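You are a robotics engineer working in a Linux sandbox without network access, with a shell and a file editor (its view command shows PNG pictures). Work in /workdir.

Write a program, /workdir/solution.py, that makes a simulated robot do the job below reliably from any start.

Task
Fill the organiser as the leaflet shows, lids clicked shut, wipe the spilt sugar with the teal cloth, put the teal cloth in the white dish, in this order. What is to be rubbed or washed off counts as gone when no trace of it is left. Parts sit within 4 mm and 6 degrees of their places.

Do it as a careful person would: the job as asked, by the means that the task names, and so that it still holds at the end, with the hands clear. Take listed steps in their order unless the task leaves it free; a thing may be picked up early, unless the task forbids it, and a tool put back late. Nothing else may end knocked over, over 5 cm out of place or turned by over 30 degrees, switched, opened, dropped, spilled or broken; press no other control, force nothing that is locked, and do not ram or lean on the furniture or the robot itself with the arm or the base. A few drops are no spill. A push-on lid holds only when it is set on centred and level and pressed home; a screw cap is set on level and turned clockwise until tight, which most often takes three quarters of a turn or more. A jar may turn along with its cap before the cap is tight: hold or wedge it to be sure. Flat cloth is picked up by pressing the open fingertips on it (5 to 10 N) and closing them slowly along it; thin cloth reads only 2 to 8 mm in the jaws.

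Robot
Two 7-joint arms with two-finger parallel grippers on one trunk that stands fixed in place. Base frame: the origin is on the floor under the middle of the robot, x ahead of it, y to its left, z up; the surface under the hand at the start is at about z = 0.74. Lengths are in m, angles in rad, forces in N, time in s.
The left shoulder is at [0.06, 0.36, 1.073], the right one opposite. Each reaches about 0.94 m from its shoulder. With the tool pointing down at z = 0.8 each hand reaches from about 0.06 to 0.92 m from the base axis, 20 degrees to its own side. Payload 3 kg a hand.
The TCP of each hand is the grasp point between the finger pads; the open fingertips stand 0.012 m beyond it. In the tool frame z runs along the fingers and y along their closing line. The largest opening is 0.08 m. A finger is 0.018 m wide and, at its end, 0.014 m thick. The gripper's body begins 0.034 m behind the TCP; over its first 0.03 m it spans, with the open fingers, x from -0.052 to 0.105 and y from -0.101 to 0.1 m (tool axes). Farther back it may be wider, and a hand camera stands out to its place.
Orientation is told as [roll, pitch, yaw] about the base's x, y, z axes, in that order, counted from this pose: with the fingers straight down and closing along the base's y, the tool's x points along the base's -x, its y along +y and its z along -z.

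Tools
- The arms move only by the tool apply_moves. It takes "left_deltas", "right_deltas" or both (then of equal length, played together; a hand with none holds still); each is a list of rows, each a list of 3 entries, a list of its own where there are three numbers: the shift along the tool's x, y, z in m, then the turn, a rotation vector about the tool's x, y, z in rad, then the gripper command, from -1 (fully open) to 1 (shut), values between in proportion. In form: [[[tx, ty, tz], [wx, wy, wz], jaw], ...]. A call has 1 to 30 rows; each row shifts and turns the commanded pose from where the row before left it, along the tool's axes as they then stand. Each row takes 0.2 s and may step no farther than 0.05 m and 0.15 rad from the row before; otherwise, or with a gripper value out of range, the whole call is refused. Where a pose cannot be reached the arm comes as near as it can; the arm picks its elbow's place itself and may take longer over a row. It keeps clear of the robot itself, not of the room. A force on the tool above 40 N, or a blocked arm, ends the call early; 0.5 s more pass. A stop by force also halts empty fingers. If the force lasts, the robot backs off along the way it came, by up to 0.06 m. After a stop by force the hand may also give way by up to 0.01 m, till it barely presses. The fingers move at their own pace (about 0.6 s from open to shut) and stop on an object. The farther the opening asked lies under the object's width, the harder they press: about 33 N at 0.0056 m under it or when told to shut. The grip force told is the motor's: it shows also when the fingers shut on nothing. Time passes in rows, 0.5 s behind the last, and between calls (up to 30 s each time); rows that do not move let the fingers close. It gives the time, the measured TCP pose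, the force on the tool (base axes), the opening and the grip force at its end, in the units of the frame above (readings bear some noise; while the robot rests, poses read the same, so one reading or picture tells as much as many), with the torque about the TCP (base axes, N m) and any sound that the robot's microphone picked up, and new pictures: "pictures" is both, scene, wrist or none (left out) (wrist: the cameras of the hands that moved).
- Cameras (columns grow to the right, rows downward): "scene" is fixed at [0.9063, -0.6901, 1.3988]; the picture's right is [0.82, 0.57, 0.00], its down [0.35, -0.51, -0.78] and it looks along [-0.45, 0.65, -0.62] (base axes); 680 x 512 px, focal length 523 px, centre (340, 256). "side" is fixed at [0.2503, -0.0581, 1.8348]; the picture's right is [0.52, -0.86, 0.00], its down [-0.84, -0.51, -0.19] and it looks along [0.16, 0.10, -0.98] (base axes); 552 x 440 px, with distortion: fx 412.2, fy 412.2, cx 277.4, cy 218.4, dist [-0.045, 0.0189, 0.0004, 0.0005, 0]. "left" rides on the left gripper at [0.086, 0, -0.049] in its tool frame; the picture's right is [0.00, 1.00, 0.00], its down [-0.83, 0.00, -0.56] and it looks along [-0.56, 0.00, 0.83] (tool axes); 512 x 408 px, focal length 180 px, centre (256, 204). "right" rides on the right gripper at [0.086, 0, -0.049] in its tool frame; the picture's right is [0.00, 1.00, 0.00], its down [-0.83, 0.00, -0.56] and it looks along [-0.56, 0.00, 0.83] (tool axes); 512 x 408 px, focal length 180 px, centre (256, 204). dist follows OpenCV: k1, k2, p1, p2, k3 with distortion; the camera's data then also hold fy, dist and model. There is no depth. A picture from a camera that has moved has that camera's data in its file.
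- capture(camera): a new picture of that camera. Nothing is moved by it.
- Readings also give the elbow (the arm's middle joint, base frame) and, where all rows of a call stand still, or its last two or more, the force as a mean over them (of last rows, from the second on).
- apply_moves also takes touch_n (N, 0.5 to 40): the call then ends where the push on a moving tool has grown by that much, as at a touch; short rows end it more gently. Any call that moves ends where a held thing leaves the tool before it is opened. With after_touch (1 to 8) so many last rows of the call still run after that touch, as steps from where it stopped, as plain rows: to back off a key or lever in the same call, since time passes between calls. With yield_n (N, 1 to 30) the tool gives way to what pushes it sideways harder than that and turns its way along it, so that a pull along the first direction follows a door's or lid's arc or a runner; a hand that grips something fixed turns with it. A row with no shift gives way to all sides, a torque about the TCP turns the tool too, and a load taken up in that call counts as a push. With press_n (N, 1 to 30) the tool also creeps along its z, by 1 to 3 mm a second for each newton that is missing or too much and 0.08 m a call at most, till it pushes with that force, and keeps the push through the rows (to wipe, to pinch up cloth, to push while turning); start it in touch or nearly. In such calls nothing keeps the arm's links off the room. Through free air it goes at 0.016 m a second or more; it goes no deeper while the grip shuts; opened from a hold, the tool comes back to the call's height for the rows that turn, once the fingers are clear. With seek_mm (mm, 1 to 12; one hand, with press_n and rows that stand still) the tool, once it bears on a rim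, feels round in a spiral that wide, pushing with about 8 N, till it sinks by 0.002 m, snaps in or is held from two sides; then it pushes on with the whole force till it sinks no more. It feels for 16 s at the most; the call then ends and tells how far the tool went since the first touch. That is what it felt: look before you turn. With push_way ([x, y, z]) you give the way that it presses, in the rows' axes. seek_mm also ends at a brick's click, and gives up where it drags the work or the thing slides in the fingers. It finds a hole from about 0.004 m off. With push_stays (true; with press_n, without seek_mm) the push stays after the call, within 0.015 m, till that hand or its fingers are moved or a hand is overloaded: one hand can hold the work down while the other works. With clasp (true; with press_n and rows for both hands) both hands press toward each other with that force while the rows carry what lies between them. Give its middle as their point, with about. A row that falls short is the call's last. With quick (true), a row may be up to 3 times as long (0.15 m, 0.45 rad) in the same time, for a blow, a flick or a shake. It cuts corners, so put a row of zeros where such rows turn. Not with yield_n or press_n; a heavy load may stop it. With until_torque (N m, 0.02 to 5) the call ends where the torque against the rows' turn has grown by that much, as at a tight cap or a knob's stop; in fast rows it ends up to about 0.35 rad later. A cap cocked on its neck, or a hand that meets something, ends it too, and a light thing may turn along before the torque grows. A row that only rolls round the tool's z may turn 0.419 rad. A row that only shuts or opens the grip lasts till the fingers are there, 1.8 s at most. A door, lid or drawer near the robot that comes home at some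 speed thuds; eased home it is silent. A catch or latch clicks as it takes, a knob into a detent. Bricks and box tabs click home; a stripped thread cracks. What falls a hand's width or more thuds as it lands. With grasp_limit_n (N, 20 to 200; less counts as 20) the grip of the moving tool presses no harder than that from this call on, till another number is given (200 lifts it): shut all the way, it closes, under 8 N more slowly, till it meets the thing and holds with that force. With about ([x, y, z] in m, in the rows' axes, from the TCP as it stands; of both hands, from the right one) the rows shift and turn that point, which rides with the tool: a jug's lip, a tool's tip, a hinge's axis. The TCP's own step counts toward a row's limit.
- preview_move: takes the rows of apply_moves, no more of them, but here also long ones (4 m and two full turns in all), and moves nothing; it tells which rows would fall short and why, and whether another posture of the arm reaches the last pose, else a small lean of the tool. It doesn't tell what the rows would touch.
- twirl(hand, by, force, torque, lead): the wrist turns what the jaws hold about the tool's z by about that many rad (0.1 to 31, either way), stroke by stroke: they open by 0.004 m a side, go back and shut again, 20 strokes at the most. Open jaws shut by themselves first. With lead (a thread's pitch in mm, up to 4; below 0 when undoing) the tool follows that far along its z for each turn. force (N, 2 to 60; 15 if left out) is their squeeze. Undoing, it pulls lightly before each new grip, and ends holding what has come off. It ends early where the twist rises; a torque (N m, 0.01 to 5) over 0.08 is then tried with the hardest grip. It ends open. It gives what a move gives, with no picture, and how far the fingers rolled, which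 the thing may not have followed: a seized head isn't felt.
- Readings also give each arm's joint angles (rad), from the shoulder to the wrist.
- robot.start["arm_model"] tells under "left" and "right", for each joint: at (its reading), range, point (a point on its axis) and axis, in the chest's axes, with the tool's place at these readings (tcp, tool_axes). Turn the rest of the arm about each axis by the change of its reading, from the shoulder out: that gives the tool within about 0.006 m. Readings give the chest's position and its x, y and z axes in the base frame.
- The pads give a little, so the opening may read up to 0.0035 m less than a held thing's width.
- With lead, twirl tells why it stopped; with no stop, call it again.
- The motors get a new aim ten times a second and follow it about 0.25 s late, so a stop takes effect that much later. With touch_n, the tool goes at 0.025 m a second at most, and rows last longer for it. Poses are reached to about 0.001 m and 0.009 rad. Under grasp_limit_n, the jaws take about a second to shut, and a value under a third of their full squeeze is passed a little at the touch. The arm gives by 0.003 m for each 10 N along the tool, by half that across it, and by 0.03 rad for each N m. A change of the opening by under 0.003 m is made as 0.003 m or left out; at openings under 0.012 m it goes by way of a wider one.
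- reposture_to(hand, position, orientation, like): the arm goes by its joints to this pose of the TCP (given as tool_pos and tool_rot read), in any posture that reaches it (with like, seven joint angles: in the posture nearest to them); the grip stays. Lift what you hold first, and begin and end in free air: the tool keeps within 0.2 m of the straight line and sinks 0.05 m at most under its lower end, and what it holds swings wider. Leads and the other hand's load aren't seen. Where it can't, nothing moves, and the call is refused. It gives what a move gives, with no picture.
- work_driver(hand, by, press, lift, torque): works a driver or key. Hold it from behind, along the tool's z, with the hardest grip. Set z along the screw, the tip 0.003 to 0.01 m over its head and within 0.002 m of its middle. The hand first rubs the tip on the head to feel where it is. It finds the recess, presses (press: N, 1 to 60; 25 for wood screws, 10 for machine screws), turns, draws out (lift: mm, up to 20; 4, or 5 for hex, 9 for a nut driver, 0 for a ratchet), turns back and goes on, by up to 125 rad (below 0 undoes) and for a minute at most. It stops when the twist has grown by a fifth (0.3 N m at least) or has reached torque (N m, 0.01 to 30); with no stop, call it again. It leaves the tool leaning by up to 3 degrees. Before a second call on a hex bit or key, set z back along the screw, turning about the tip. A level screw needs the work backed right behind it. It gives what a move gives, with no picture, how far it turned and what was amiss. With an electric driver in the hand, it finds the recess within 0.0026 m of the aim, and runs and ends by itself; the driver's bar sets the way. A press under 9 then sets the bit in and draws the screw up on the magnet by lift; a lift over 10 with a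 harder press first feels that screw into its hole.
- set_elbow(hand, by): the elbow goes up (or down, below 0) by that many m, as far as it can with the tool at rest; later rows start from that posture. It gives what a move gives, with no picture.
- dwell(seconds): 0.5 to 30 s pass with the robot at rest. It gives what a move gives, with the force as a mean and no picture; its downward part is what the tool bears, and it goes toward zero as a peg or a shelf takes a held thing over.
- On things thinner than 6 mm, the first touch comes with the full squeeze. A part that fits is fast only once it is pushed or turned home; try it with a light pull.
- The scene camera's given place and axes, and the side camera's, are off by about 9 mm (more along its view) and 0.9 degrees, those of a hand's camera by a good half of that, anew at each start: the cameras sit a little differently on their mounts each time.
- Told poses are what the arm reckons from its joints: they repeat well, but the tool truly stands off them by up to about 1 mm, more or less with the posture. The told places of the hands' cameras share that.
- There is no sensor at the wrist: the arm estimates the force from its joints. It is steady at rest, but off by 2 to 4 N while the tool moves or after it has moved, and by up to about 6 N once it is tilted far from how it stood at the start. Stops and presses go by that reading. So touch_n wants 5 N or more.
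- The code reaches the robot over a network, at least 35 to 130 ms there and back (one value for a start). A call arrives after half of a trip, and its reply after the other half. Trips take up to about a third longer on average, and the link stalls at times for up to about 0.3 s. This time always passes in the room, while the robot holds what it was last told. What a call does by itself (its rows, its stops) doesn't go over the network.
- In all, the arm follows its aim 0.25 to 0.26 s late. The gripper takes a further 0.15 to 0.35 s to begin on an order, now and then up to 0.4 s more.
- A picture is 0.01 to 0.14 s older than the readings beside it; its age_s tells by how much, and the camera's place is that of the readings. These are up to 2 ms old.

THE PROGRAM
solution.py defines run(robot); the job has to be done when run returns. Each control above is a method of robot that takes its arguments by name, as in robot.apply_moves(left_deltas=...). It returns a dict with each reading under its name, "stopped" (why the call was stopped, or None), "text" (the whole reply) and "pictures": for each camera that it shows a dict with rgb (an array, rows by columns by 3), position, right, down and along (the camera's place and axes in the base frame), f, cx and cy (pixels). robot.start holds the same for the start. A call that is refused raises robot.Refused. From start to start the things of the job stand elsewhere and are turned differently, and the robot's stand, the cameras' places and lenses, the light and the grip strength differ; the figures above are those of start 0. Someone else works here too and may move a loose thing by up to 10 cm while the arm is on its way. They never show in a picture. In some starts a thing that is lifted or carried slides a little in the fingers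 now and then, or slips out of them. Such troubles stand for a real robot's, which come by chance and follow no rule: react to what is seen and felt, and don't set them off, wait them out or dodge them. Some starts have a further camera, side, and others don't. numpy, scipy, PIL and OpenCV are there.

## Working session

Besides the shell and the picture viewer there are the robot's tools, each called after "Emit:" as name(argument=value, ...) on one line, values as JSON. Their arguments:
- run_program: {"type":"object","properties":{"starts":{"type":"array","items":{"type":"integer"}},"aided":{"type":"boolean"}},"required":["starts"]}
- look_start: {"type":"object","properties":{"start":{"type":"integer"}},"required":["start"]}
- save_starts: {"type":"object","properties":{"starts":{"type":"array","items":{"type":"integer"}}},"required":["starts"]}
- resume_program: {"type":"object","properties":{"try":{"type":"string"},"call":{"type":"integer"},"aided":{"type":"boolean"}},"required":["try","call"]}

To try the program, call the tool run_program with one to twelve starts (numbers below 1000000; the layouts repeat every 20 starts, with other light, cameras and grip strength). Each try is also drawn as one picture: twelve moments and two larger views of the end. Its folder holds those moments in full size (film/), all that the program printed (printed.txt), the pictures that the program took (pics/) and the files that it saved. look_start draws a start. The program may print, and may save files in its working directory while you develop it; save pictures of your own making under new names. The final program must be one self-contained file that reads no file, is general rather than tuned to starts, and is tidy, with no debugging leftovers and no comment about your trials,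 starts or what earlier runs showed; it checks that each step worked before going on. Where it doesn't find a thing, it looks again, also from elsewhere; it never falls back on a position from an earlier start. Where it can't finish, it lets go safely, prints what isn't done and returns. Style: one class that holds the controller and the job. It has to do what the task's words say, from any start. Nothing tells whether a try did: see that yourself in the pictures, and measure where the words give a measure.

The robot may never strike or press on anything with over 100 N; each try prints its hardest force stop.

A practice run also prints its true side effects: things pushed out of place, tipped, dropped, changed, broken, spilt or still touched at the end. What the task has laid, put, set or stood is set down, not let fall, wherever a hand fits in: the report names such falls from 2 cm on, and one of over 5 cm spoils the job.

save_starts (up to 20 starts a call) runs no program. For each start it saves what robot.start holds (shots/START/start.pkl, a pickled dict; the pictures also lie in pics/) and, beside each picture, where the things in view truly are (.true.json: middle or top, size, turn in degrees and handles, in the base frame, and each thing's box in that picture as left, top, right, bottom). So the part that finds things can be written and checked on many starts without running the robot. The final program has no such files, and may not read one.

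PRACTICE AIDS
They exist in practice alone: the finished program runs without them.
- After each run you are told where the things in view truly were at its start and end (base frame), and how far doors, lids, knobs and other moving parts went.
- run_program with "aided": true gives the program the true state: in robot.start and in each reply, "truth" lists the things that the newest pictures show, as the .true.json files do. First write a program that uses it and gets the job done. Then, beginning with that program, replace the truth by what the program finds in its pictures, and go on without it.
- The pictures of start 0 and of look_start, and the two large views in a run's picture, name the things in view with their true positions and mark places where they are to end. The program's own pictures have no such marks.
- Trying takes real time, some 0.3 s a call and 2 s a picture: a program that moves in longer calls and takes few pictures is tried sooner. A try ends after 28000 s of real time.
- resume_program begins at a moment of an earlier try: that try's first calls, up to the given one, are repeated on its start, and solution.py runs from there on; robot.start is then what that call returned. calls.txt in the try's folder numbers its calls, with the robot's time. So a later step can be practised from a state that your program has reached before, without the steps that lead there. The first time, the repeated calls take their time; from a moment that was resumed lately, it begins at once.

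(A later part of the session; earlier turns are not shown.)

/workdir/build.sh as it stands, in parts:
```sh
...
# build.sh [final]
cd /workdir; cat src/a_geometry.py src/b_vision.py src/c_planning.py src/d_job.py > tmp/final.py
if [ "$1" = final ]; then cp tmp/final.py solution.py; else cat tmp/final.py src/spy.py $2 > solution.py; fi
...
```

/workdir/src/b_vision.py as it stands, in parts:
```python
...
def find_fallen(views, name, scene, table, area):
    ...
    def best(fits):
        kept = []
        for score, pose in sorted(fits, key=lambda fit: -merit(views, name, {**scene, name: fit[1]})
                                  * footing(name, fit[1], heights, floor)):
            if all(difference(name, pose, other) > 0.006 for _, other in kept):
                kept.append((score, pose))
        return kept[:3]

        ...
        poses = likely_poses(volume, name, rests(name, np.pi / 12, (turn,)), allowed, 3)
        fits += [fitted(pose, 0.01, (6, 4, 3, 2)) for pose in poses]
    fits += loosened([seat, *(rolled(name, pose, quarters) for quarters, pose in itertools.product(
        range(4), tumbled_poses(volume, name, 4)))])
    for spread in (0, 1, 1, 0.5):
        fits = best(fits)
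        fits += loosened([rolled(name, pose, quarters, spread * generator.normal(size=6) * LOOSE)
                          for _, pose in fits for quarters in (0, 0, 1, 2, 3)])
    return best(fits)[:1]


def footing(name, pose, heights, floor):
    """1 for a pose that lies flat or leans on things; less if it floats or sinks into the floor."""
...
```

Emit:
run_program(starts=[80,81,82,83,84,85,86,87], aided=true)

```text
start 80: the program ran to its end; ended at 896 s after 430 calls; force stops 0; side effects: none; picture: runs/036_start80/film.png
truly, at the start (base frame, m): tissue holder middle [0.395, 0.191, 0.755], turned 170.0 degrees; tissue pack middle [0.327, 0.037, 0.763], turned 86.0 degrees; peach flask middle [0.59, -0.14, 0.8], turned -136.0 degrees; soy sauce cruet middle [0.375, -0.175, 0.783], turned -163.0 degrees; vinegar cruet middle [0.395, -0.026, 0.783], turned -53.0 degrees; toothpick pot middle [0.398, -0.328, 0.77], turned -118.0 degrees; tissue cover middle [0.623, 0.268, 0.762], turned 151.0 degrees; toothpick cap middle [0.302, -0.17, 0.752], turned -11.0 degrees; teal cloth middle [0.378, 0.341, 0.745], its own corners [[0.324, 0.393, 0.741], [0.321, 0.387, 0.744], [0.321, 0.386, 0.746], [0.329, 0.391, 0.749]], 28% lying open; spilt sugar middle [0.395, 0.0, 0.74], turned 90.0 degrees; white dish top [0.542, -0.348, 0.743], turned 88.0 degrees; white dish middle [0.542, -0.348, 0.748], turned -92.0 degrees; leaflet middle [0.855, -0.086, 0.873], turned -95.0 degrees
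truly, at the end (base frame, m): tissue holder middle [0.605, 0.069, 0.761], turned 90.0 degrees; tissue pack middle [0.604, 0.069, 0.773], turned 91.0 degrees; peach flask middle [0.604, -0.052, 0.806], turned -141.0 degrees; soy sauce cruet middle [0.529, 0.103, 0.789], turned -1.0 degrees; vinegar cruet middle [0.53, 0.026, 0.789], turned -29.0 degrees; toothpick pot middle [0.531, -0.054, 0.777], turned -37.0 degrees; tissue cover middle [0.605, 0.069, 0.784], turned 90.0 degrees; toothpick cap middle [0.531, -0.054, 0.802], turned -30.0 degrees; teal cloth middle [0.556, -0.34, 0.765], its own corners [[0.522, -0.309, 0.745], [0.538, -0.286, 0.745], [0.54, -0.28, 0.745], [0.55, -0.28, 0.75]], 16% lying open; spilt sugar middle [0.395, 0.0, 0.74], turned 90.0 degrees; white dish top [0.543, -0.348, 0.743], turned 88.0 degrees; brush comb middle [0.46, -0.815, 0.751], turned -90.0 degrees

start 81: the program ran to its end; ended at 1140 s after 520 calls; force stops 1, the hardest at 40 N; side effects: none; picture: runs/036_start81/film.png
truly, at the start (base frame, m): tissue holder middle [0.741, 0.265, 0.755], turned -33.0 degrees; tissue pack middle [0.517, -0.146, 0.763], turned 110.0 degrees; peach flask middle [0.517, 0.07, 0.8], turned 98.0 degrees; soy sauce cruet middle [0.468, -0.514, 0.783], turned 83.0 degrees; vinegar cruet middle [0.635, -0.26, 0.783], turned 96.0 degrees; toothpick pot middle [0.541, -0.404, 0.77], turned -152.0 degrees; tissue cover middle [0.616, 0.125, 0.762], turned -94.0 degrees; toothpick cap middle [0.439, -0.162, 0.752], turned 25.0 degrees; teal cloth middle [0.478, 0.241, 0.745], its own corners [[0.424, 0.293, 0.741], [0.421, 0.287, 0.744], [0.421, 0.286, 0.746], [0.429, 0.291, 0.749]], 28% lying open; spilt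 sugar middle [0.495, -0.1, 0.74], turned 90.0 degrees; white dish top [0.678, -0.415, 0.743], turned 87.0 degrees; white dish middle [0.678, -0.415, 0.748], turned -93.0 degrees
truly, at the end (base frame, m): tissue holder middle [0.705, -0.032, 0.761], turned -90.0 degrees; tissue pack middle [0.705, -0.033, 0.773], turned 90.0 degrees; peach flask middle [0.703, -0.153, 0.806], turned 81.0 degrees; soy sauce cruet middle [0.631, 0.003, 0.789], turned 103.0 degrees; vinegar cruet middle [0.63, -0.075, 0.789], turned 116.0 degrees; toothpick pot middle [0.63, -0.153, 0.777], turned 158.0 degrees; tissue cover middle [0.705, -0.032, 0.784], turned 90.0 degrees; toothpick cap middle [0.63, -0.153, 0.802], turned -15.0 degrees; teal cloth middle [0.687, -0.42, 0.762], its own corners [[0.722, -0.387, 0.745], [0.742, -0.405, 0.745], [0.75, -0.405, 0.748], [0.744, -0.418, 0.745]], 19% lying open; spilt sugar middle [0.495, -0.1, 0.74], turned 90.0 degrees; white dish top [0.678, -0.415, 0.743], turned 87.0 degrees

start 82: the program ran to its end; ended at 2310 s after 867 calls; force stops 0; side effects: or pot cap on the floor; picture: runs/036_start82/film.png
truly, at the start (base frame, m): tissue holder middle [0.64, 0.115, 0.755], turned 34.0 degrees; tissue pack middle [0.371, 0.12, 0.763], turned 153.0 degrees; peach flask middle [0.344, -0.2, 0.8], turned -155.0 degrees; soy sauce cruet middle [0.457, 0.003, 0.783], turned 124.0 degrees; vinegar cruet middle [0.491, 0.1, 0.783], turned -107.0 degrees; toothpick pot middle [0.341, -0.409, 0.77], turned -1.0 degrees; tissue cover middle [0.656, 0.284, 0.762], turned 81.0 degrees; toothpick cap middle [0.685, -0.112, 0.752], turned -82.0 degrees; teal cloth middle [0.378, 0.241, 0.745], its own corners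 [[0.324, 0.293, 0.741], [0.321, 0.287, 0.744], [0.321, 0.286, 0.746], [0.329, 0.291, 0.749]], 28% lying open; spilt sugar middle [0.395, -0.1, 0.74], turned 90.0 degrees; white dish top [0.522, -0.409, 0.743], turned 136.0 degrees; white dish middle [0.522, -0.409, 0.748], turned -44.0 degrees; leaflet middle [0.851, -0.134, 0.873], turned -94.0 degrees
truly, at the end (base frame, m): tissue holder middle [0.605, -0.032, 0.761], turned 90.0 degrees; tissue pack middle [0.605, -0.031, 0.773], turned 90.0 degrees; peach flask middle [0.605, -0.153, 0.806], turned -155.0 degrees; soy sauce cruet middle [0.529, 0.003, 0.789], turned 124.0 degrees; vinegar cruet middle [0.53, -0.074, 0.789], turned -2.0 degrees; toothpick pot middle [0.53, -0.152, 0.777], turned -101.0 degrees; tissue cover middle [0.605, -0.032, 0.784], turned 91.0 degrees; toothpick cap middle [1.029, -1.282, 0.017], turned -30.0 degrees; teal cloth middle [0.378, 0.241, 0.745], its own corners [[0.324, 0.293, 0.741], [0.321, 0.287, 0.744], [0.321, 0.286, 0.746], [0.329, 0.291, 0.749]], 28% lying open; spilt sugar middle [0.395, -0.1, 0.74], turned 90.0 degrees; white dish top [0.522, -0.409, 0.743], turned 136.0 degrees; white dish middle [0.522, -0.409, 0.748], turned -44.0 degrees
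Stopped: the cap would not go into its place.
Not done: fit the cap.
Not done: wipe up the sugar.
Not done: put the cloth in the dish.

start 83: the program ran to its end; ended at 872 s after 449 calls; force stops 0; side effects: none; picture: runs/036_start83/film.png
truly, at the start (base frame, m): tissue holder middle [0.577, 0.107, 0.755], turned 6.0 degrees; tissue pack middle [0.395, 0.049, 0.763], turned -65.0 degrees; peach flask middle [0.408, -0.137, 0.8], turned -153.0 degrees; soy sauce cruet middle [0.54, -0.263, 0.783], turned 137.0 degrees; vinegar cruet middle [0.435, -0.273, 0.783], turned -103.0 degrees; toothpick pot middle [0.303, -0.35, 0.77], turned 57.0 degrees; tissue cover middle [0.579, 0.21, 0.762], turned -165.0 degrees; toothpick cap middle [0.316, -0.253, 0.752], turned -118.0 degrees; teal cloth middle [0.328, 0.241, 0.745], its own corners [[0.274, 0.293, 0.741], [0.272, 0.287, 0.744], [0.271, 0.285, 0.746], [0.279, 0.291, 0.749]], 28% lying open; spilt sugar middle [0.345, -0.1, 0.74], turned 90.0 degrees; white dish top [0.479, -0.417, 0.743], turned 81.0 degrees; white dish middle [0.479, -0.417, 0.748], turned -99.0 degrees; leaflet middle [0.793, -0.011, 0.873], turned -90.0 degrees
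truly, at the end (base frame, m): tissue holder middle [0.555, -0.032, 0.761], turned 90.0 degrees; tissue pack middle [0.555, -0.033, 0.773], turned -90.0 degrees; peach flask middle [0.554, -0.154, 0.806], turned -154.0 degrees; soy sauce cruet middle [0.481, 0.003, 0.789], turned 137.0 degrees; vinegar cruet middle [0.479, -0.074, 0.789], turned -95.0 degrees; toothpick pot middle [0.48, -0.154, 0.777], turned -124.0 degrees; tissue cover middle [0.555, -0.032, 0.784], turned -90.0 degrees; toothpick cap middle [0.48, -0.154, 0.802], turned -125.0 degrees; teal cloth middle [0.472, -0.416, 0.768], its own corners [[0.428, -0.394, 0.745], [0.426, -0.389, 0.745], [0.421, -0.386, 0.752], [0.428, -0.382, 0.754]], 15% lying open; spilt sugar middle [0.345, -0.1, 0.74], turned 90.0 degrees; white dish top [0.479, -0.417, 0.743], turned 81.0 degrees; white dish middle [0.479, -0.417, 0.748], turned -99.0 degrees

start 84: the program ran to its end; ended at 2474 s after 941 calls; force stops 0; side effects: or pot cap on the floor; picture: runs/036_start84/film.png
truly, at the start (base frame, m): tissue holder middle [0.764, 0.077, 0.755], turned 94.0 degrees; tissue pack middle [0.463, 0.064, 0.763], turned 29.0 degrees; peach flask middle [0.456, -0.143, 0.8], turned 171.0 degrees; soy sauce cruet middle [0.427, -0.304, 0.783], turned -5.0 degrees; vinegar cruet middle [0.437, -0.059, 0.783], turned -16.0 degrees; toothpick pot middle [0.479, -0.47, 0.77], turned -23.0 degrees; tissue cover middle [0.634, 0.261, 0.762], turned -8.0 degrees; toothpick cap middle [0.552, -0.329, 0.752], turned -21.0 degrees; teal cloth middle [0.428, 0.241, 0.745], its own corners [[0.374, 0.293, 0.741], [0.372, 0.287, 0.744], [0.371, 0.285, 0.746], [0.379, 0.291, 0.749]], 28% lying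 open; spilt sugar middle [0.445, -0.1, 0.74], turned 90.0 degrees; white dish top [0.707, -0.378, 0.743], turned 84.0 degrees; white dish middle [0.707, -0.378, 0.748], turned -96.0 degrees; leaflet middle [0.913, -0.065, 0.873], turned -89.0 degrees
truly, at the end (base frame, m): tissue holder middle [0.654, -0.032, 0.761], turned 90.0 degrees; tissue pack middle [0.653, -0.033, 0.773], turned 90.0 degrees; peach flask middle [0.654, -0.152, 0.806], turned 171.0 degrees; soy sauce cruet middle [0.58, 0.002, 0.789], turned -5.0 degrees; vinegar cruet middle [0.58, -0.076, 0.789], turned -13.0 degrees; toothpick pot middle [0.58, -0.153, 0.777], turned -72.0 degrees; tissue cover middle [0.654, -0.032, 0.784], turned -90.0 degrees; toothpick cap middle [0.909, -0.92, 0.017], turned 141.0 degrees; teal cloth middle [0.428, 0.241, 0.745], its own corners [[0.374, 0.293, 0.741], [0.372, 0.287, 0.744], [0.371, 0.285, 0.746], [0.379, 0.291, 0.749]], 28% lying open; spilt sugar middle [0.445, -0.1, 0.74], turned 90.0 degrees; white dish top [0.707, -0.378, 0.743], turned 84.0 degrees
Stopped: the cap would not go into its place.
Not done: fit the cap.
Not done: wipe up the sugar.
Not done: put the cloth in the dish.

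start 85: the program ran to its end; ended at 933 s after 452 calls; force stops 0; side effects: none; picture: runs/036_start85/film.png
truly, at the start (base frame, m): tissue holder middle [0.828, 0.363, 0.755], turned -167.0 degrees; tissue pack middle [0.63, 0.187, 0.763], turned -105.0 degrees; peach flask middle [0.773, 0.214, 0.8], turned -60.0 degrees; soy sauce cruet middle [0.482, -0.013, 0.783], turned 171.0 degrees; vinegar cruet middle [0.524, -0.111, 0.783], turned -88.0 degrees; toothpick pot middle [0.732, -0.37, 0.77], turned 47.0 degrees; tissue cover middle [0.463, 0.114, 0.762], turned 90.0 degrees; toothpick cap middle [0.452, -0.17, 0.752], turned -152.0 degrees; teal cloth middle [0.528, 0.341, 0.745], its own corners [[0.474, 0.393, 0.741], [0.472, 0.387, 0.744], [0.471, 0.385, 0.746], [0.479, 0.391, 0.749]], 28% lying open; spilt sugar middle [0.545, 0.0, 0.74], turned 90.0 degrees; white dish top [0.669, -0.199, 0.743], turned -98.0 degrees; white dish middle [0.669, -0.199, 0.748], turned 82.0 degrees
truly, at the end (base frame, m): tissue holder middle [0.753, 0.069, 0.761], turned 90.0 degrees; tissue pack middle [0.753, 0.068, 0.773], turned -91.0 degrees; peach flask middle [0.754, -0.054, 0.806], turned 103.0 degrees; soy sauce cruet middle [0.68, 0.104, 0.789], turned 161.0 degrees; vinegar cruet middle [0.68, 0.025, 0.789], turned 33.0 degrees; toothpick pot middle [0.681, -0.053, 0.777], turned 37.0 degrees; tissue cover middle [0.753, 0.069, 0.784], turned 90.0 degrees; toothpick cap middle [0.681, -0.053, 0.802], turned -102.0 degrees; teal cloth middle [0.67, -0.207, 0.755], its own corners [[0.684, -0.139, 0.746], [0.674, -0.141, 0.748], [0.672, -0.14, 0.749], [0.677, -0.144, 0.752]], 25% lying open; spilt sugar middle [0.545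, 0.0, 0.74], turned 90.0 degrees; white dish top [0.669, -0.199, 0.743], turned -98.0 degrees

start 86: the program ran to its end; ended at 810 s after 414 calls; force stops 0; side effects: none; picture: runs/036_start86/film.png
truly, at the start (base frame, m): tissue holder middle [0.8, 0.067, 0.755], turned -28.0 degrees; tissue pack middle [0.579, -0.055, 0.763], turned 26.0 degrees; peach flask middle [0.553, -0.427, 0.8], turned -62.0 degrees; soy sauce cruet middle [0.6, 0.029, 0.783], turned 105.0 degrees; vinegar cruet middle [0.59, -0.349, 0.783], turned -105.0 degrees; toothpick pot middle [0.495, -0.555, 0.77], turned -143.0 degrees; tissue cover middle [0.65, 0.162, 0.762], turned -87.0 degrees; toothpick cap middle [0.53, -0.147, 0.752], turned 131.0 degrees; teal cloth middle [0.528, 0.191, 0.745], its own corners [[0.474, 0.243, 0.741], [0.471, 0.237, 0.744], [0.471, 0.236, 0.746], [0.479, 0.241, 0.749]], 28% lying open; spilt sugar middle [0.545, -0.15, 0.74], turned 90.0 degrees; white dish top [0.762, -0.44, 0.743], turned 79.0 degrees; white dish middle [0.762, -0.44, 0.748], turned -101.0 degrees
truly, at the end (base frame, m): tissue holder middle [0.755, -0.081, 0.761], turned -90.0 degrees; tissue pack middle [0.756, -0.081, 0.773], turned 90.0 degrees; peach flask middle [0.753, -0.203, 0.806], turned -60.0 degrees; soy sauce cruet middle [0.681, -0.046, 0.789], turned 98.0 degrees; vinegar cruet middle [0.68, -0.124, 0.789], turned -82.0 degrees; toothpick pot middle [0.681, -0.202, 0.777], turned 75.0 degrees; tissue cover middle [0.755, -0.081, 0.784], turned -90.0 degrees; toothpick cap middle [0.681, -0.202, 0.802], turned 164.0 degrees; teal cloth middle [0.76, -0.435, 0.753], its own corners [[0.695, -0.404, 0.747], [0.694, -0.428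, 0.747], [0.693, -0.43, 0.751], [0.696, -0.422, 0.752]], 27% lying open; spilt sugar middle [0.545, -0.15, 0.74], turned 90.0 degrees; white dish top [0.762, -0.44, 0.743], turned 79.0 degrees

start 87: the program ran to its end; ended at 661 s after 369 calls; force stops 0; side effects: none; picture: runs/036_start87/film.png
truly, at the start (base frame, m): tissue holder middle [0.741, 0.188, 0.755], turned -73.0 degrees; tissue pack middle [0.475, 0.114, 0.763], turned 113.0 degrees; peach flask middle [0.55, -0.016, 0.8], turned 125.0 degrees; soy sauce cruet middle [0.459, -0.067, 0.783], turned 76.0 degrees; vinegar cruet middle [0.454, -0.17, 0.783], turned 115.0 degrees; toothpick pot middle [0.487, -0.335, 0.77], turned 22.0 degrees; tissue cover middle [0.619, 0.18, 0.762], turned -113.0 degrees; toothpick cap middle [0.445, 0.004, 0.752], turned -28.0 degrees; teal cloth middle [0.478, 0.291, 0.745], its own corners [[0.424, 0.343, 0.741], [0.422, 0.337, 0.744], [0.421, 0.335, 0.746], [0.429, 0.341, 0.749]], 28% lying open; spilt sugar middle [0.495, -0.05, 0.74], turned 90.0 degrees; white dish top [0.648, -0.296, 0.743], turned -89.0 degrees; white dish middle [0.648, -0.296, 0.748], turned 91.0 degrees
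truly, at the end (base frame, m): tissue holder middle [0.703, 0.017, 0.761], turned -90.0 degrees; tissue pack middle [0.703, 0.016, 0.773], turned 89.0 degrees; peach flask middle [0.704, -0.103, 0.806], turned 121.0 degrees; soy sauce cruet middle [0.629, 0.054, 0.789], turned 76.0 degrees; vinegar cruet middle [0.631, -0.025, 0.789], turned 115.0 degrees; toothpick pot middle [0.631, -0.103, 0.777], turned -47.0 degrees; tissue cover middle [0.703, 0.017, 0.784], turned -90.0 degrees; toothpick cap middle [0.631, -0.103, 0.802], turned 2.0 degrees; teal cloth middle [0.643, -0.29, 0.753], its own corners [[0.578, -0.303, 0.745], [0.573, -0.301, 0.748], [0.573, -0.3, 0.75], [0.575, -0.291, 0.752]], 27% lying open; spilt sugar middle [0.495, -0.05, 0.74], turned 90.0 degrees; white dish top [0.648, -0.296, 0.743], turned -89.0 degrees
```

```bash
cd /workdir; python an3.py 036 | cut -c1-900; for s in 82 84; do echo; grep -n "MOVED cap\|INJECT\|left the tool" runs/036_start$s/log.txt | cut -c1-200 | tail -8; done
```

```text
== 036_start80  
   pack: INJ moving@77/25 slid[0.0 0.0 3.5]@102/33 
   flask: INJ moving@149/42 
   soy: LEFT THE TOOL@170/49 soy t90@180/53 soy t89@191/57 RELAY@192/57 release!@211/62 soy t90@223/66 
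   vinegar: INJ moving@258/74 
   cloth: LEFT THE TOOL@369/105 lay_cloth!@399/110
== 036_start81  
   pack: INJ moving@75/25 found pack 0.03  FAIL err[48.4 14.0 -15.5][84.0] tilt 0/90@84/29 pack t90@102/37 pack t90@112/41 RELAY@114/41 release!@169/55 
   cover: INJ moving@198/62 cover t154@207/66 cover t154@215/70 RELAY@216/70 FORCE ON@226/72 grasp!@227/72 cover t90@237/76 missing@245/80 RELAY@245/80 
   cap: release!@392/115 
   cloth: INJ moving@442/131 rub!@444/131
== 036_start82 Stopped: the cap would not go into its place. Not done: fit the cap. Not done: w 
   pack: slid[0.0 -0.0 4.9]@78/26 
   vinegar: INJ harsh@163/45 vinegar t90@172/49 DRAG@172/49 vinegar t90@186/53 
   cap: INJ moving@239/66 found cap 0.48 n FAIL err[-472.6 1246.3 735.0] tilt 0/90@248/70 found cap 0.25 n True err[-499.8 1127.8 751.3] tilt 111/90@267/78 found cap 0.26 n FAIL err[-499.8 1127.8 751.3] tilt 111/90@277/82 found cap 0.21 n True err[-498.1 1128.7 751.8] tilt 113/90@294/90 found cap 0.47 n True err[-635.0 1145.1 730.5] tilt 68/90@302/94 found cap 0.47 n True err[-635.7 1145.0 728.9] tilt 69/90@310/98 ROUGH@311/98 approach!@318/100 found cap 0.49 n FAIL err[-636.7 1147.7 728.5] tilt 70/90@326/104 found cap 0.19 n FAIL err[-636.7 1147.7 728.5] tilt 70/90@343/112 found cap 0.30 n FAIL err[-636.7 1147.7 728.5] tilt 70/90@352/116 found cap 0.22 n True err[-500.9 1129.5 747.4] tilt 115/90@369/124 found cap 0.44 n True err[-635.0 1144.9 722.7] tilt 58/90@377/128 found cap 0.44 n True err[-632.5 1145.4 723.5] tilt 64/90@385/132 DRAG@385/132 found cap 0.27 n FAIL err[-632.5 1145.4 7
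== 036_start83  
   cover: LEFT THE TOOL@98/30 
   vinegar: LEFT THE TOOL@185/52 
   pot: INJ moving@227/64 pot t90@236/68 pot t90@244/72 RELAY@245/72 
   cap: INJ moving@296/85 
   cloth: INJ moving@370/106 rub!@372/106
== 036_start84 Stopped: the cap would not go into its place. Not done: fit the cap. Not done: w 
   pack: INJ harsh@79/25 found pack 1.11  True err[1.8 -1.0 -0.1][-0.0] tilt 85/94@88/29 pack t94@96/33 RELAY@96/33 approach!@102/35 pack t90@110/39 RELAY@110/39 release!@161/52 
   vinegar: INJ moving@252/74 
   cap: INJ harsh@314/91 found cap 0.53 n True err[-465.9 782.2 730.3] tilt 77/90@325/95 found cap 0.52 n FAIL err[-465.9 782.2 730.3] tilt 77/90@334/99 found cap 0.25 n True err[-326.7 766.0 749.5] tilt 127/90@352/107 found cap 0.18 n FAIL err[-326.7 766.0 749.5] tilt 127/90@362/111 found cap 0.30 n True err[-329.7 768.5 735.5] tilt 0/90@379/119 found cap 0.51 n True err[-465.4 783.5 729.8] tilt 67/90@388/123 found cap 0.47 n True err[-465.4 783.1 728.7] tilt 68/90@398/127 ROUGH@399/127 approach!@406/129 found cap 0.51 n FAIL err[-466.2 785.9 728.3] tilt 68/90@414/133 found cap 0.17 n FAIL err[-466.2 785.9 728.3] tilt 68/90@431/141 found cap 0.49 n True err[-463.6 783.9 725.8] tilt 66/90@440/145 ROUGH@441/145 approach!@446/146 found cap 0.51 n FAIL err[-463.6 783.9 725.8] tilt 66/90@454/150 found cap 0.29 n True err[-329.7 768.5 735.6] tilt 0/90@472/158 found cap 0.49 n True err[-465.5 
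== 036_start85  
   holder: INJ moving@58/20 
   flask: INJ moving@147/42 flask t105@156/46 DRAG@158/46 flask t103@173/50 ROUGH@173/50 flask t90@195/57 RELAY@195/57 release!@229/66 flask t89@246/74 flask t90@255/78 
   vinegar: INJ moving@308/91 vinegar t90@317/95 vinegar t90@325/99
== 036_start86  
   holder: INJ moving@59/20 
   flask: INJ moving@154/42 
   soy: LEFT THE TOOL@196/54 
   pot: INJ moving@261/74 pot t90@270/78 RELAY@270/78 slid[-1.2 0.2 5.4]@283/82 release!@288/83 pot t90@296/87 
   cap: approach!@322/93
== 036_start87  
   holder: INJ moving@58/20 
   cover: INJ moving@121/37 cover t10@130/41 
   flask: INJ moving@172/49

2: INJECT plan cloth cap vinegar
276:  INJECT vinegar harsh at [457.5 -56.6 996.3]
416:  INJECT cap moving at [556.4 -35.7 959.5]
417:  MOVED cap [0.788, -1.137, 0.017] [1.025, -1.279, 0.017] 90
424:   MOVED cap [1.025, -1.279, 0.017] [1.029, -1.282, 0.017] 90

2: INJECT plan vinegar pack cap
135:  INJECT pack harsh at [611.4 -10.3 975.9]
429:  INJECT vinegar moving at [483.6 -64.4 945.4]
539:  INJECT cap harsh at [535.7 -186.1 992.3]
540:  MOVED cap [0.806, -0.837, 0.017] [0.868, -0.887, 0.017] 90
547:   MOVED cap [0.868, -0.887, 0.017] [0.909, -0.92, 0.017] 90
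```

```bash
cd /workdir && cat tmp/ffa.py; python - <<'E'
def sub(f,a,b):
    s=open(f).read(); assert s.count(a)==1,(f,a,s.count(a)); open(f,'w').write(s.replace(a,b))
sub('src/b_vision.py','''    return best(fits)[:1]
''','''    score, pose = best(fits)[0]
    return [(score * footing(name, pose, heights, floor), pose)]
''')
E
grep -A16 "left the tool" runs/036_start80/log.txt | tail -18 | cut -c1-170
```

```text
# ffa.py RUNPAT... : replay every close search of recorded runs against the truth
exec(open('rp.py').read())
import re
only=os.environ.get('ONLY','').split()
for pat in sys.argv[1:]:
  for d in sorted(glob.glob(f'runs/{pat}*')):
    cases=[]; stack=[]
    for l in open(d+'/log.txt'):
        s=l.strip()
        if s.startswith('> look_closely'): stack.append([s.split()[2],[],0])
        if stack and (m:=re.search(r'#\d+ pic (\d+)',s)): stack[-1][1].append(int(m[1]))
        if stack and s.startswith('< recognise') and not stack[-1][2]:
            stack[-1][2]=1
            if stack[-1][0] in PARTS and stack[-1][1]: cases.append((stack[-1][0],list(stack[-1][1])))
        if s.startswith('< look_closely'): stack.pop()
    if not cases: continue
    R=Run(d[5:]); seen=[]
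    for name,idx in cases:
        if only and name not in only: continue
        last=idx[-1]; t=R.pics[last].truth.get(name)
        key=(name,tuple(t['centre']))
        if seen.count(key)>=1: continue
        seen.append(key)
        sc=R.scene(last); sc.pop(name,None); V=[R.view(i) for i in idx]
        c=np.array(t['centre'])[:2]+(0.03,-0.02); area=c+np.array([[-1],[1]])*(SHAPES[name].radius+0.16)
        t0=time.process_time(); U=[unexplained(v,sc) for v in V]; f=find_fallen(U,name,sc,R.table,area); dt=time.process_time()-t0
        tag='%s:%s:%d:%d'%(d[5:].replace('start',''),name,last,len(idx))
        if not f: print(tag,'NONE BAD'); continue
        s,P=f[0]; e=(transform(P,SHAPES[name].centre)-t['centre'])*1000; tilt=np.degrees(np.arccos(np.clip(P[2,2],-1,1)))
        bad=np.abs(e).max()>3 or abs(tilt-t.get('tilt',0))>7
        if bad or s<0.55 or os.environ.get('ALL'): print(tag,'ev %.2f'%s,e.round(1),'tilt %.0f/%s'%(tilt,t.get('tilt')),'top %.1f'%top_likeness(U,name,{**sc,name:P}),'%.1fs'%dt,'BAD'*int(bad),flush=True)
--
  #369  grasp_limit_n=200 press_n=8 left=15 t 776.6 [379.2 338.0 761.1] [-0.1 18.1 3.0] F [0.5 0.5 3.1] w 0.0196 q3 0.66 STOP ['stopped in row 9 (left hand): the held thi
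  MOVED cloth [0.375, 0.337, 0.751] [0.375, 0.337, 0.813] None
  #370  left=5 t 778.7 [379.1 338.7 830.1] [-0.3 18.2 2.8] F [-0.2 -0.9 0.0] w 0.0106 q3 0.99  
 < take_cloth  True  cpu 1.1
 < choose list19 plan(('cloth', 'left', 5)  c1.6 0/18>0/18 [394.7 1.6 757.2])  cpu 0.0
 > rub list8
  #374  left=15 t 782.7 [373.1 105.3 806.6] [0.1 18.0 0.3] F [-1.3 -1.4 1.3] w 0.0106 q3 0.90  
  #375  touch_n=7 left=17 t 786.8 [372.1 105.1 764.9] [0.1 18.0 0.3] F [0.1 0.0 3.0] w 0.0106 q3 0.74 STOP 
  #376  press_n=6 left=30 t 793.4 [386.3 91.4 763.0] [0.0 17.9 -0.1] F [-0.6 -3.7 6.8] w 0.0106 q3 0.68  
  #377  press_n=6 left=30 t 800.0 [416.1 62.5 762.8] [0.1 17.9 -0.1] F [-0.8 -3.9 6.1] w 0.0106 q3 0.61  
  #378  press_n=6 left=4 t 801.4 [415.6 105.9 762.8] [0.1 17.9 -0.2] F [-0.2 -4.3 6.1] w 0.0106 q3 0.60  
  #379  left=5 t 803.0 [414.3 106.7 840.3] [0.2 18.0 -0.1] F [-1.1 0.0 0.1] w 0.0106 q3 0.76  
 < rub  True  cpu 0.1
 #381  left=12 t 806.1 [447.5 -47.9 911.3] [-0.3 17.9 -0.1] F [0.2 0.0 0.6] w 0.0106 q3 0.78  
 #382 pic 106 left
 #384  left=8 t 808.7 [499.1 1.8 893.1] [0.1 18.1 0.0] F [-0.8 -0.2 -0.3] w 0.0106 q3 0.71  
 #385 pic 107 left
```

```bash
cd /workdir; ls; awk 'length>100' src/[a-d]*.py | wc -l; wc -l src/*.py
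```

```text
an.py
an2.py
an3.py
base.py
build.sh
colstat.py
data.py
dev.py
exp.py
expcore.py
expmain.py
fitshape.py
fittray.py
layouts.py
mkc.py
mkcal.py
mkinj.sh
pics
rp.py
runs
shots
solution.py
src
start0
swatch.py
t1.py
tmp
tp1.py
tv1.py
tv2.py
tv3.py
tv4.py
tv5.py
tv6.py
vt.py
0
   391 src/a_geometry.py
   603 src/b_vision.py
   347 src/c_planning.py
   652 src/d_job.py
    23 src/inject.py
    89 src/spy.py
  2105 total
```

```bash
cd /workdir; cat tmp/ffa.py; cat build.sh
```

```text
# ffa.py RUNPAT... : replay every close search of recorded runs against the truth
exec(open('rp.py').read())
import re
only=os.environ.get('ONLY','').split()
for pat in sys.argv[1:]:
  for d in sorted(glob.glob(f'runs/{pat}*')):
    cases=[]; stack=[]
    for l in open(d+'/log.txt'):
        s=l.strip()
        if s.startswith('> look_closely'): stack.append([s.split()[2],[],0])
        if stack and (m:=re.search(r'#\d+ pic (\d+)',s)): stack[-1][1].append(int(m[1]))
        if stack and s.startswith('< recognise') and not stack[-1][2]:
            stack[-1][2]=1
            if stack[-1][0] in PARTS and stack[-1][1]: cases.append((stack[-1][0],list(stack[-1][1])))
        if s.startswith('< look_closely'): stack.pop()
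    if not cases: continue
    R=Run(d[5:]); seen=[]
    for name,idx in cases:
        if only and name not in only: continue
        last=idx[-1]; t=R.pics[last].truth.get(name)
        key=(name,tuple(t['centre']))
        if seen.count(key)>=1: continue
        seen.append(key)
        sc=R.scene(last); sc.pop(name,None); V=[R.view(i) for i in idx]
        c=np.array(t['centre'])[:2]+(0.03,-0.02); area=c+np.array([[-1],[1]])*(SHAPES[name].radius+0.16)
        t0=time.process_time(); U=[unexplained(v,sc) for v in V]; f=find_fallen(U,name,sc,R.table,area); dt=time.process_time()-t0
        tag='%s:%s:%d:%d'%(d[5:].replace('start',''),name,last,len(idx))
        if not f: print(tag,'NONE BAD'); continue
        s,P=f[0]; e=(transform(P,SHAPES[name].centre)-t['centre'])*1000; tilt=np.degrees(np.arccos(np.clip(P[2,2],-1,1)))
        bad=np.abs(e).max()>3 or abs(tilt-t.get('tilt',0))>7
        if bad or s<0.55 or os.environ.get('ALL'): print(tag,'ev %.2f'%s,e.round(1),'tilt %.0f/%s'%(tilt,t.get('tilt')),'top %.1f'%top_likeness(U,name,{**sc,name:P}),'%.1fs'%dt,'BAD'*int(bad),flush=True)
#!/bin/bash
# build.sh [final]
cd /workdir; cat src/a_geometry.py src/b_vision.py src/c_planning.py src/d_job.py > tmp/final.py
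if [ "$1" = final ]; then cp tmp/final.py solution.py; else cat tmp/final.py src/spy.py $2 > solution.py; fi
python -c "import ast;ast.parse(open('solution.py').read())" && wc -l solution.py
```

```bash
cd /workdir; timeout 560 python tmp/ffa.py 036 2>&1 | tail -30
```

```text
036_82:cap:70:4 ev 0.22 [-497.2 1128.7  749.5] tilt 18/90 top 0.0 6.5s BAD
036_84:cap:95:4 ev 0.17 [-327.9  764.5  774.9] tilt 90/90 top 0.0 6.6s BAD
```

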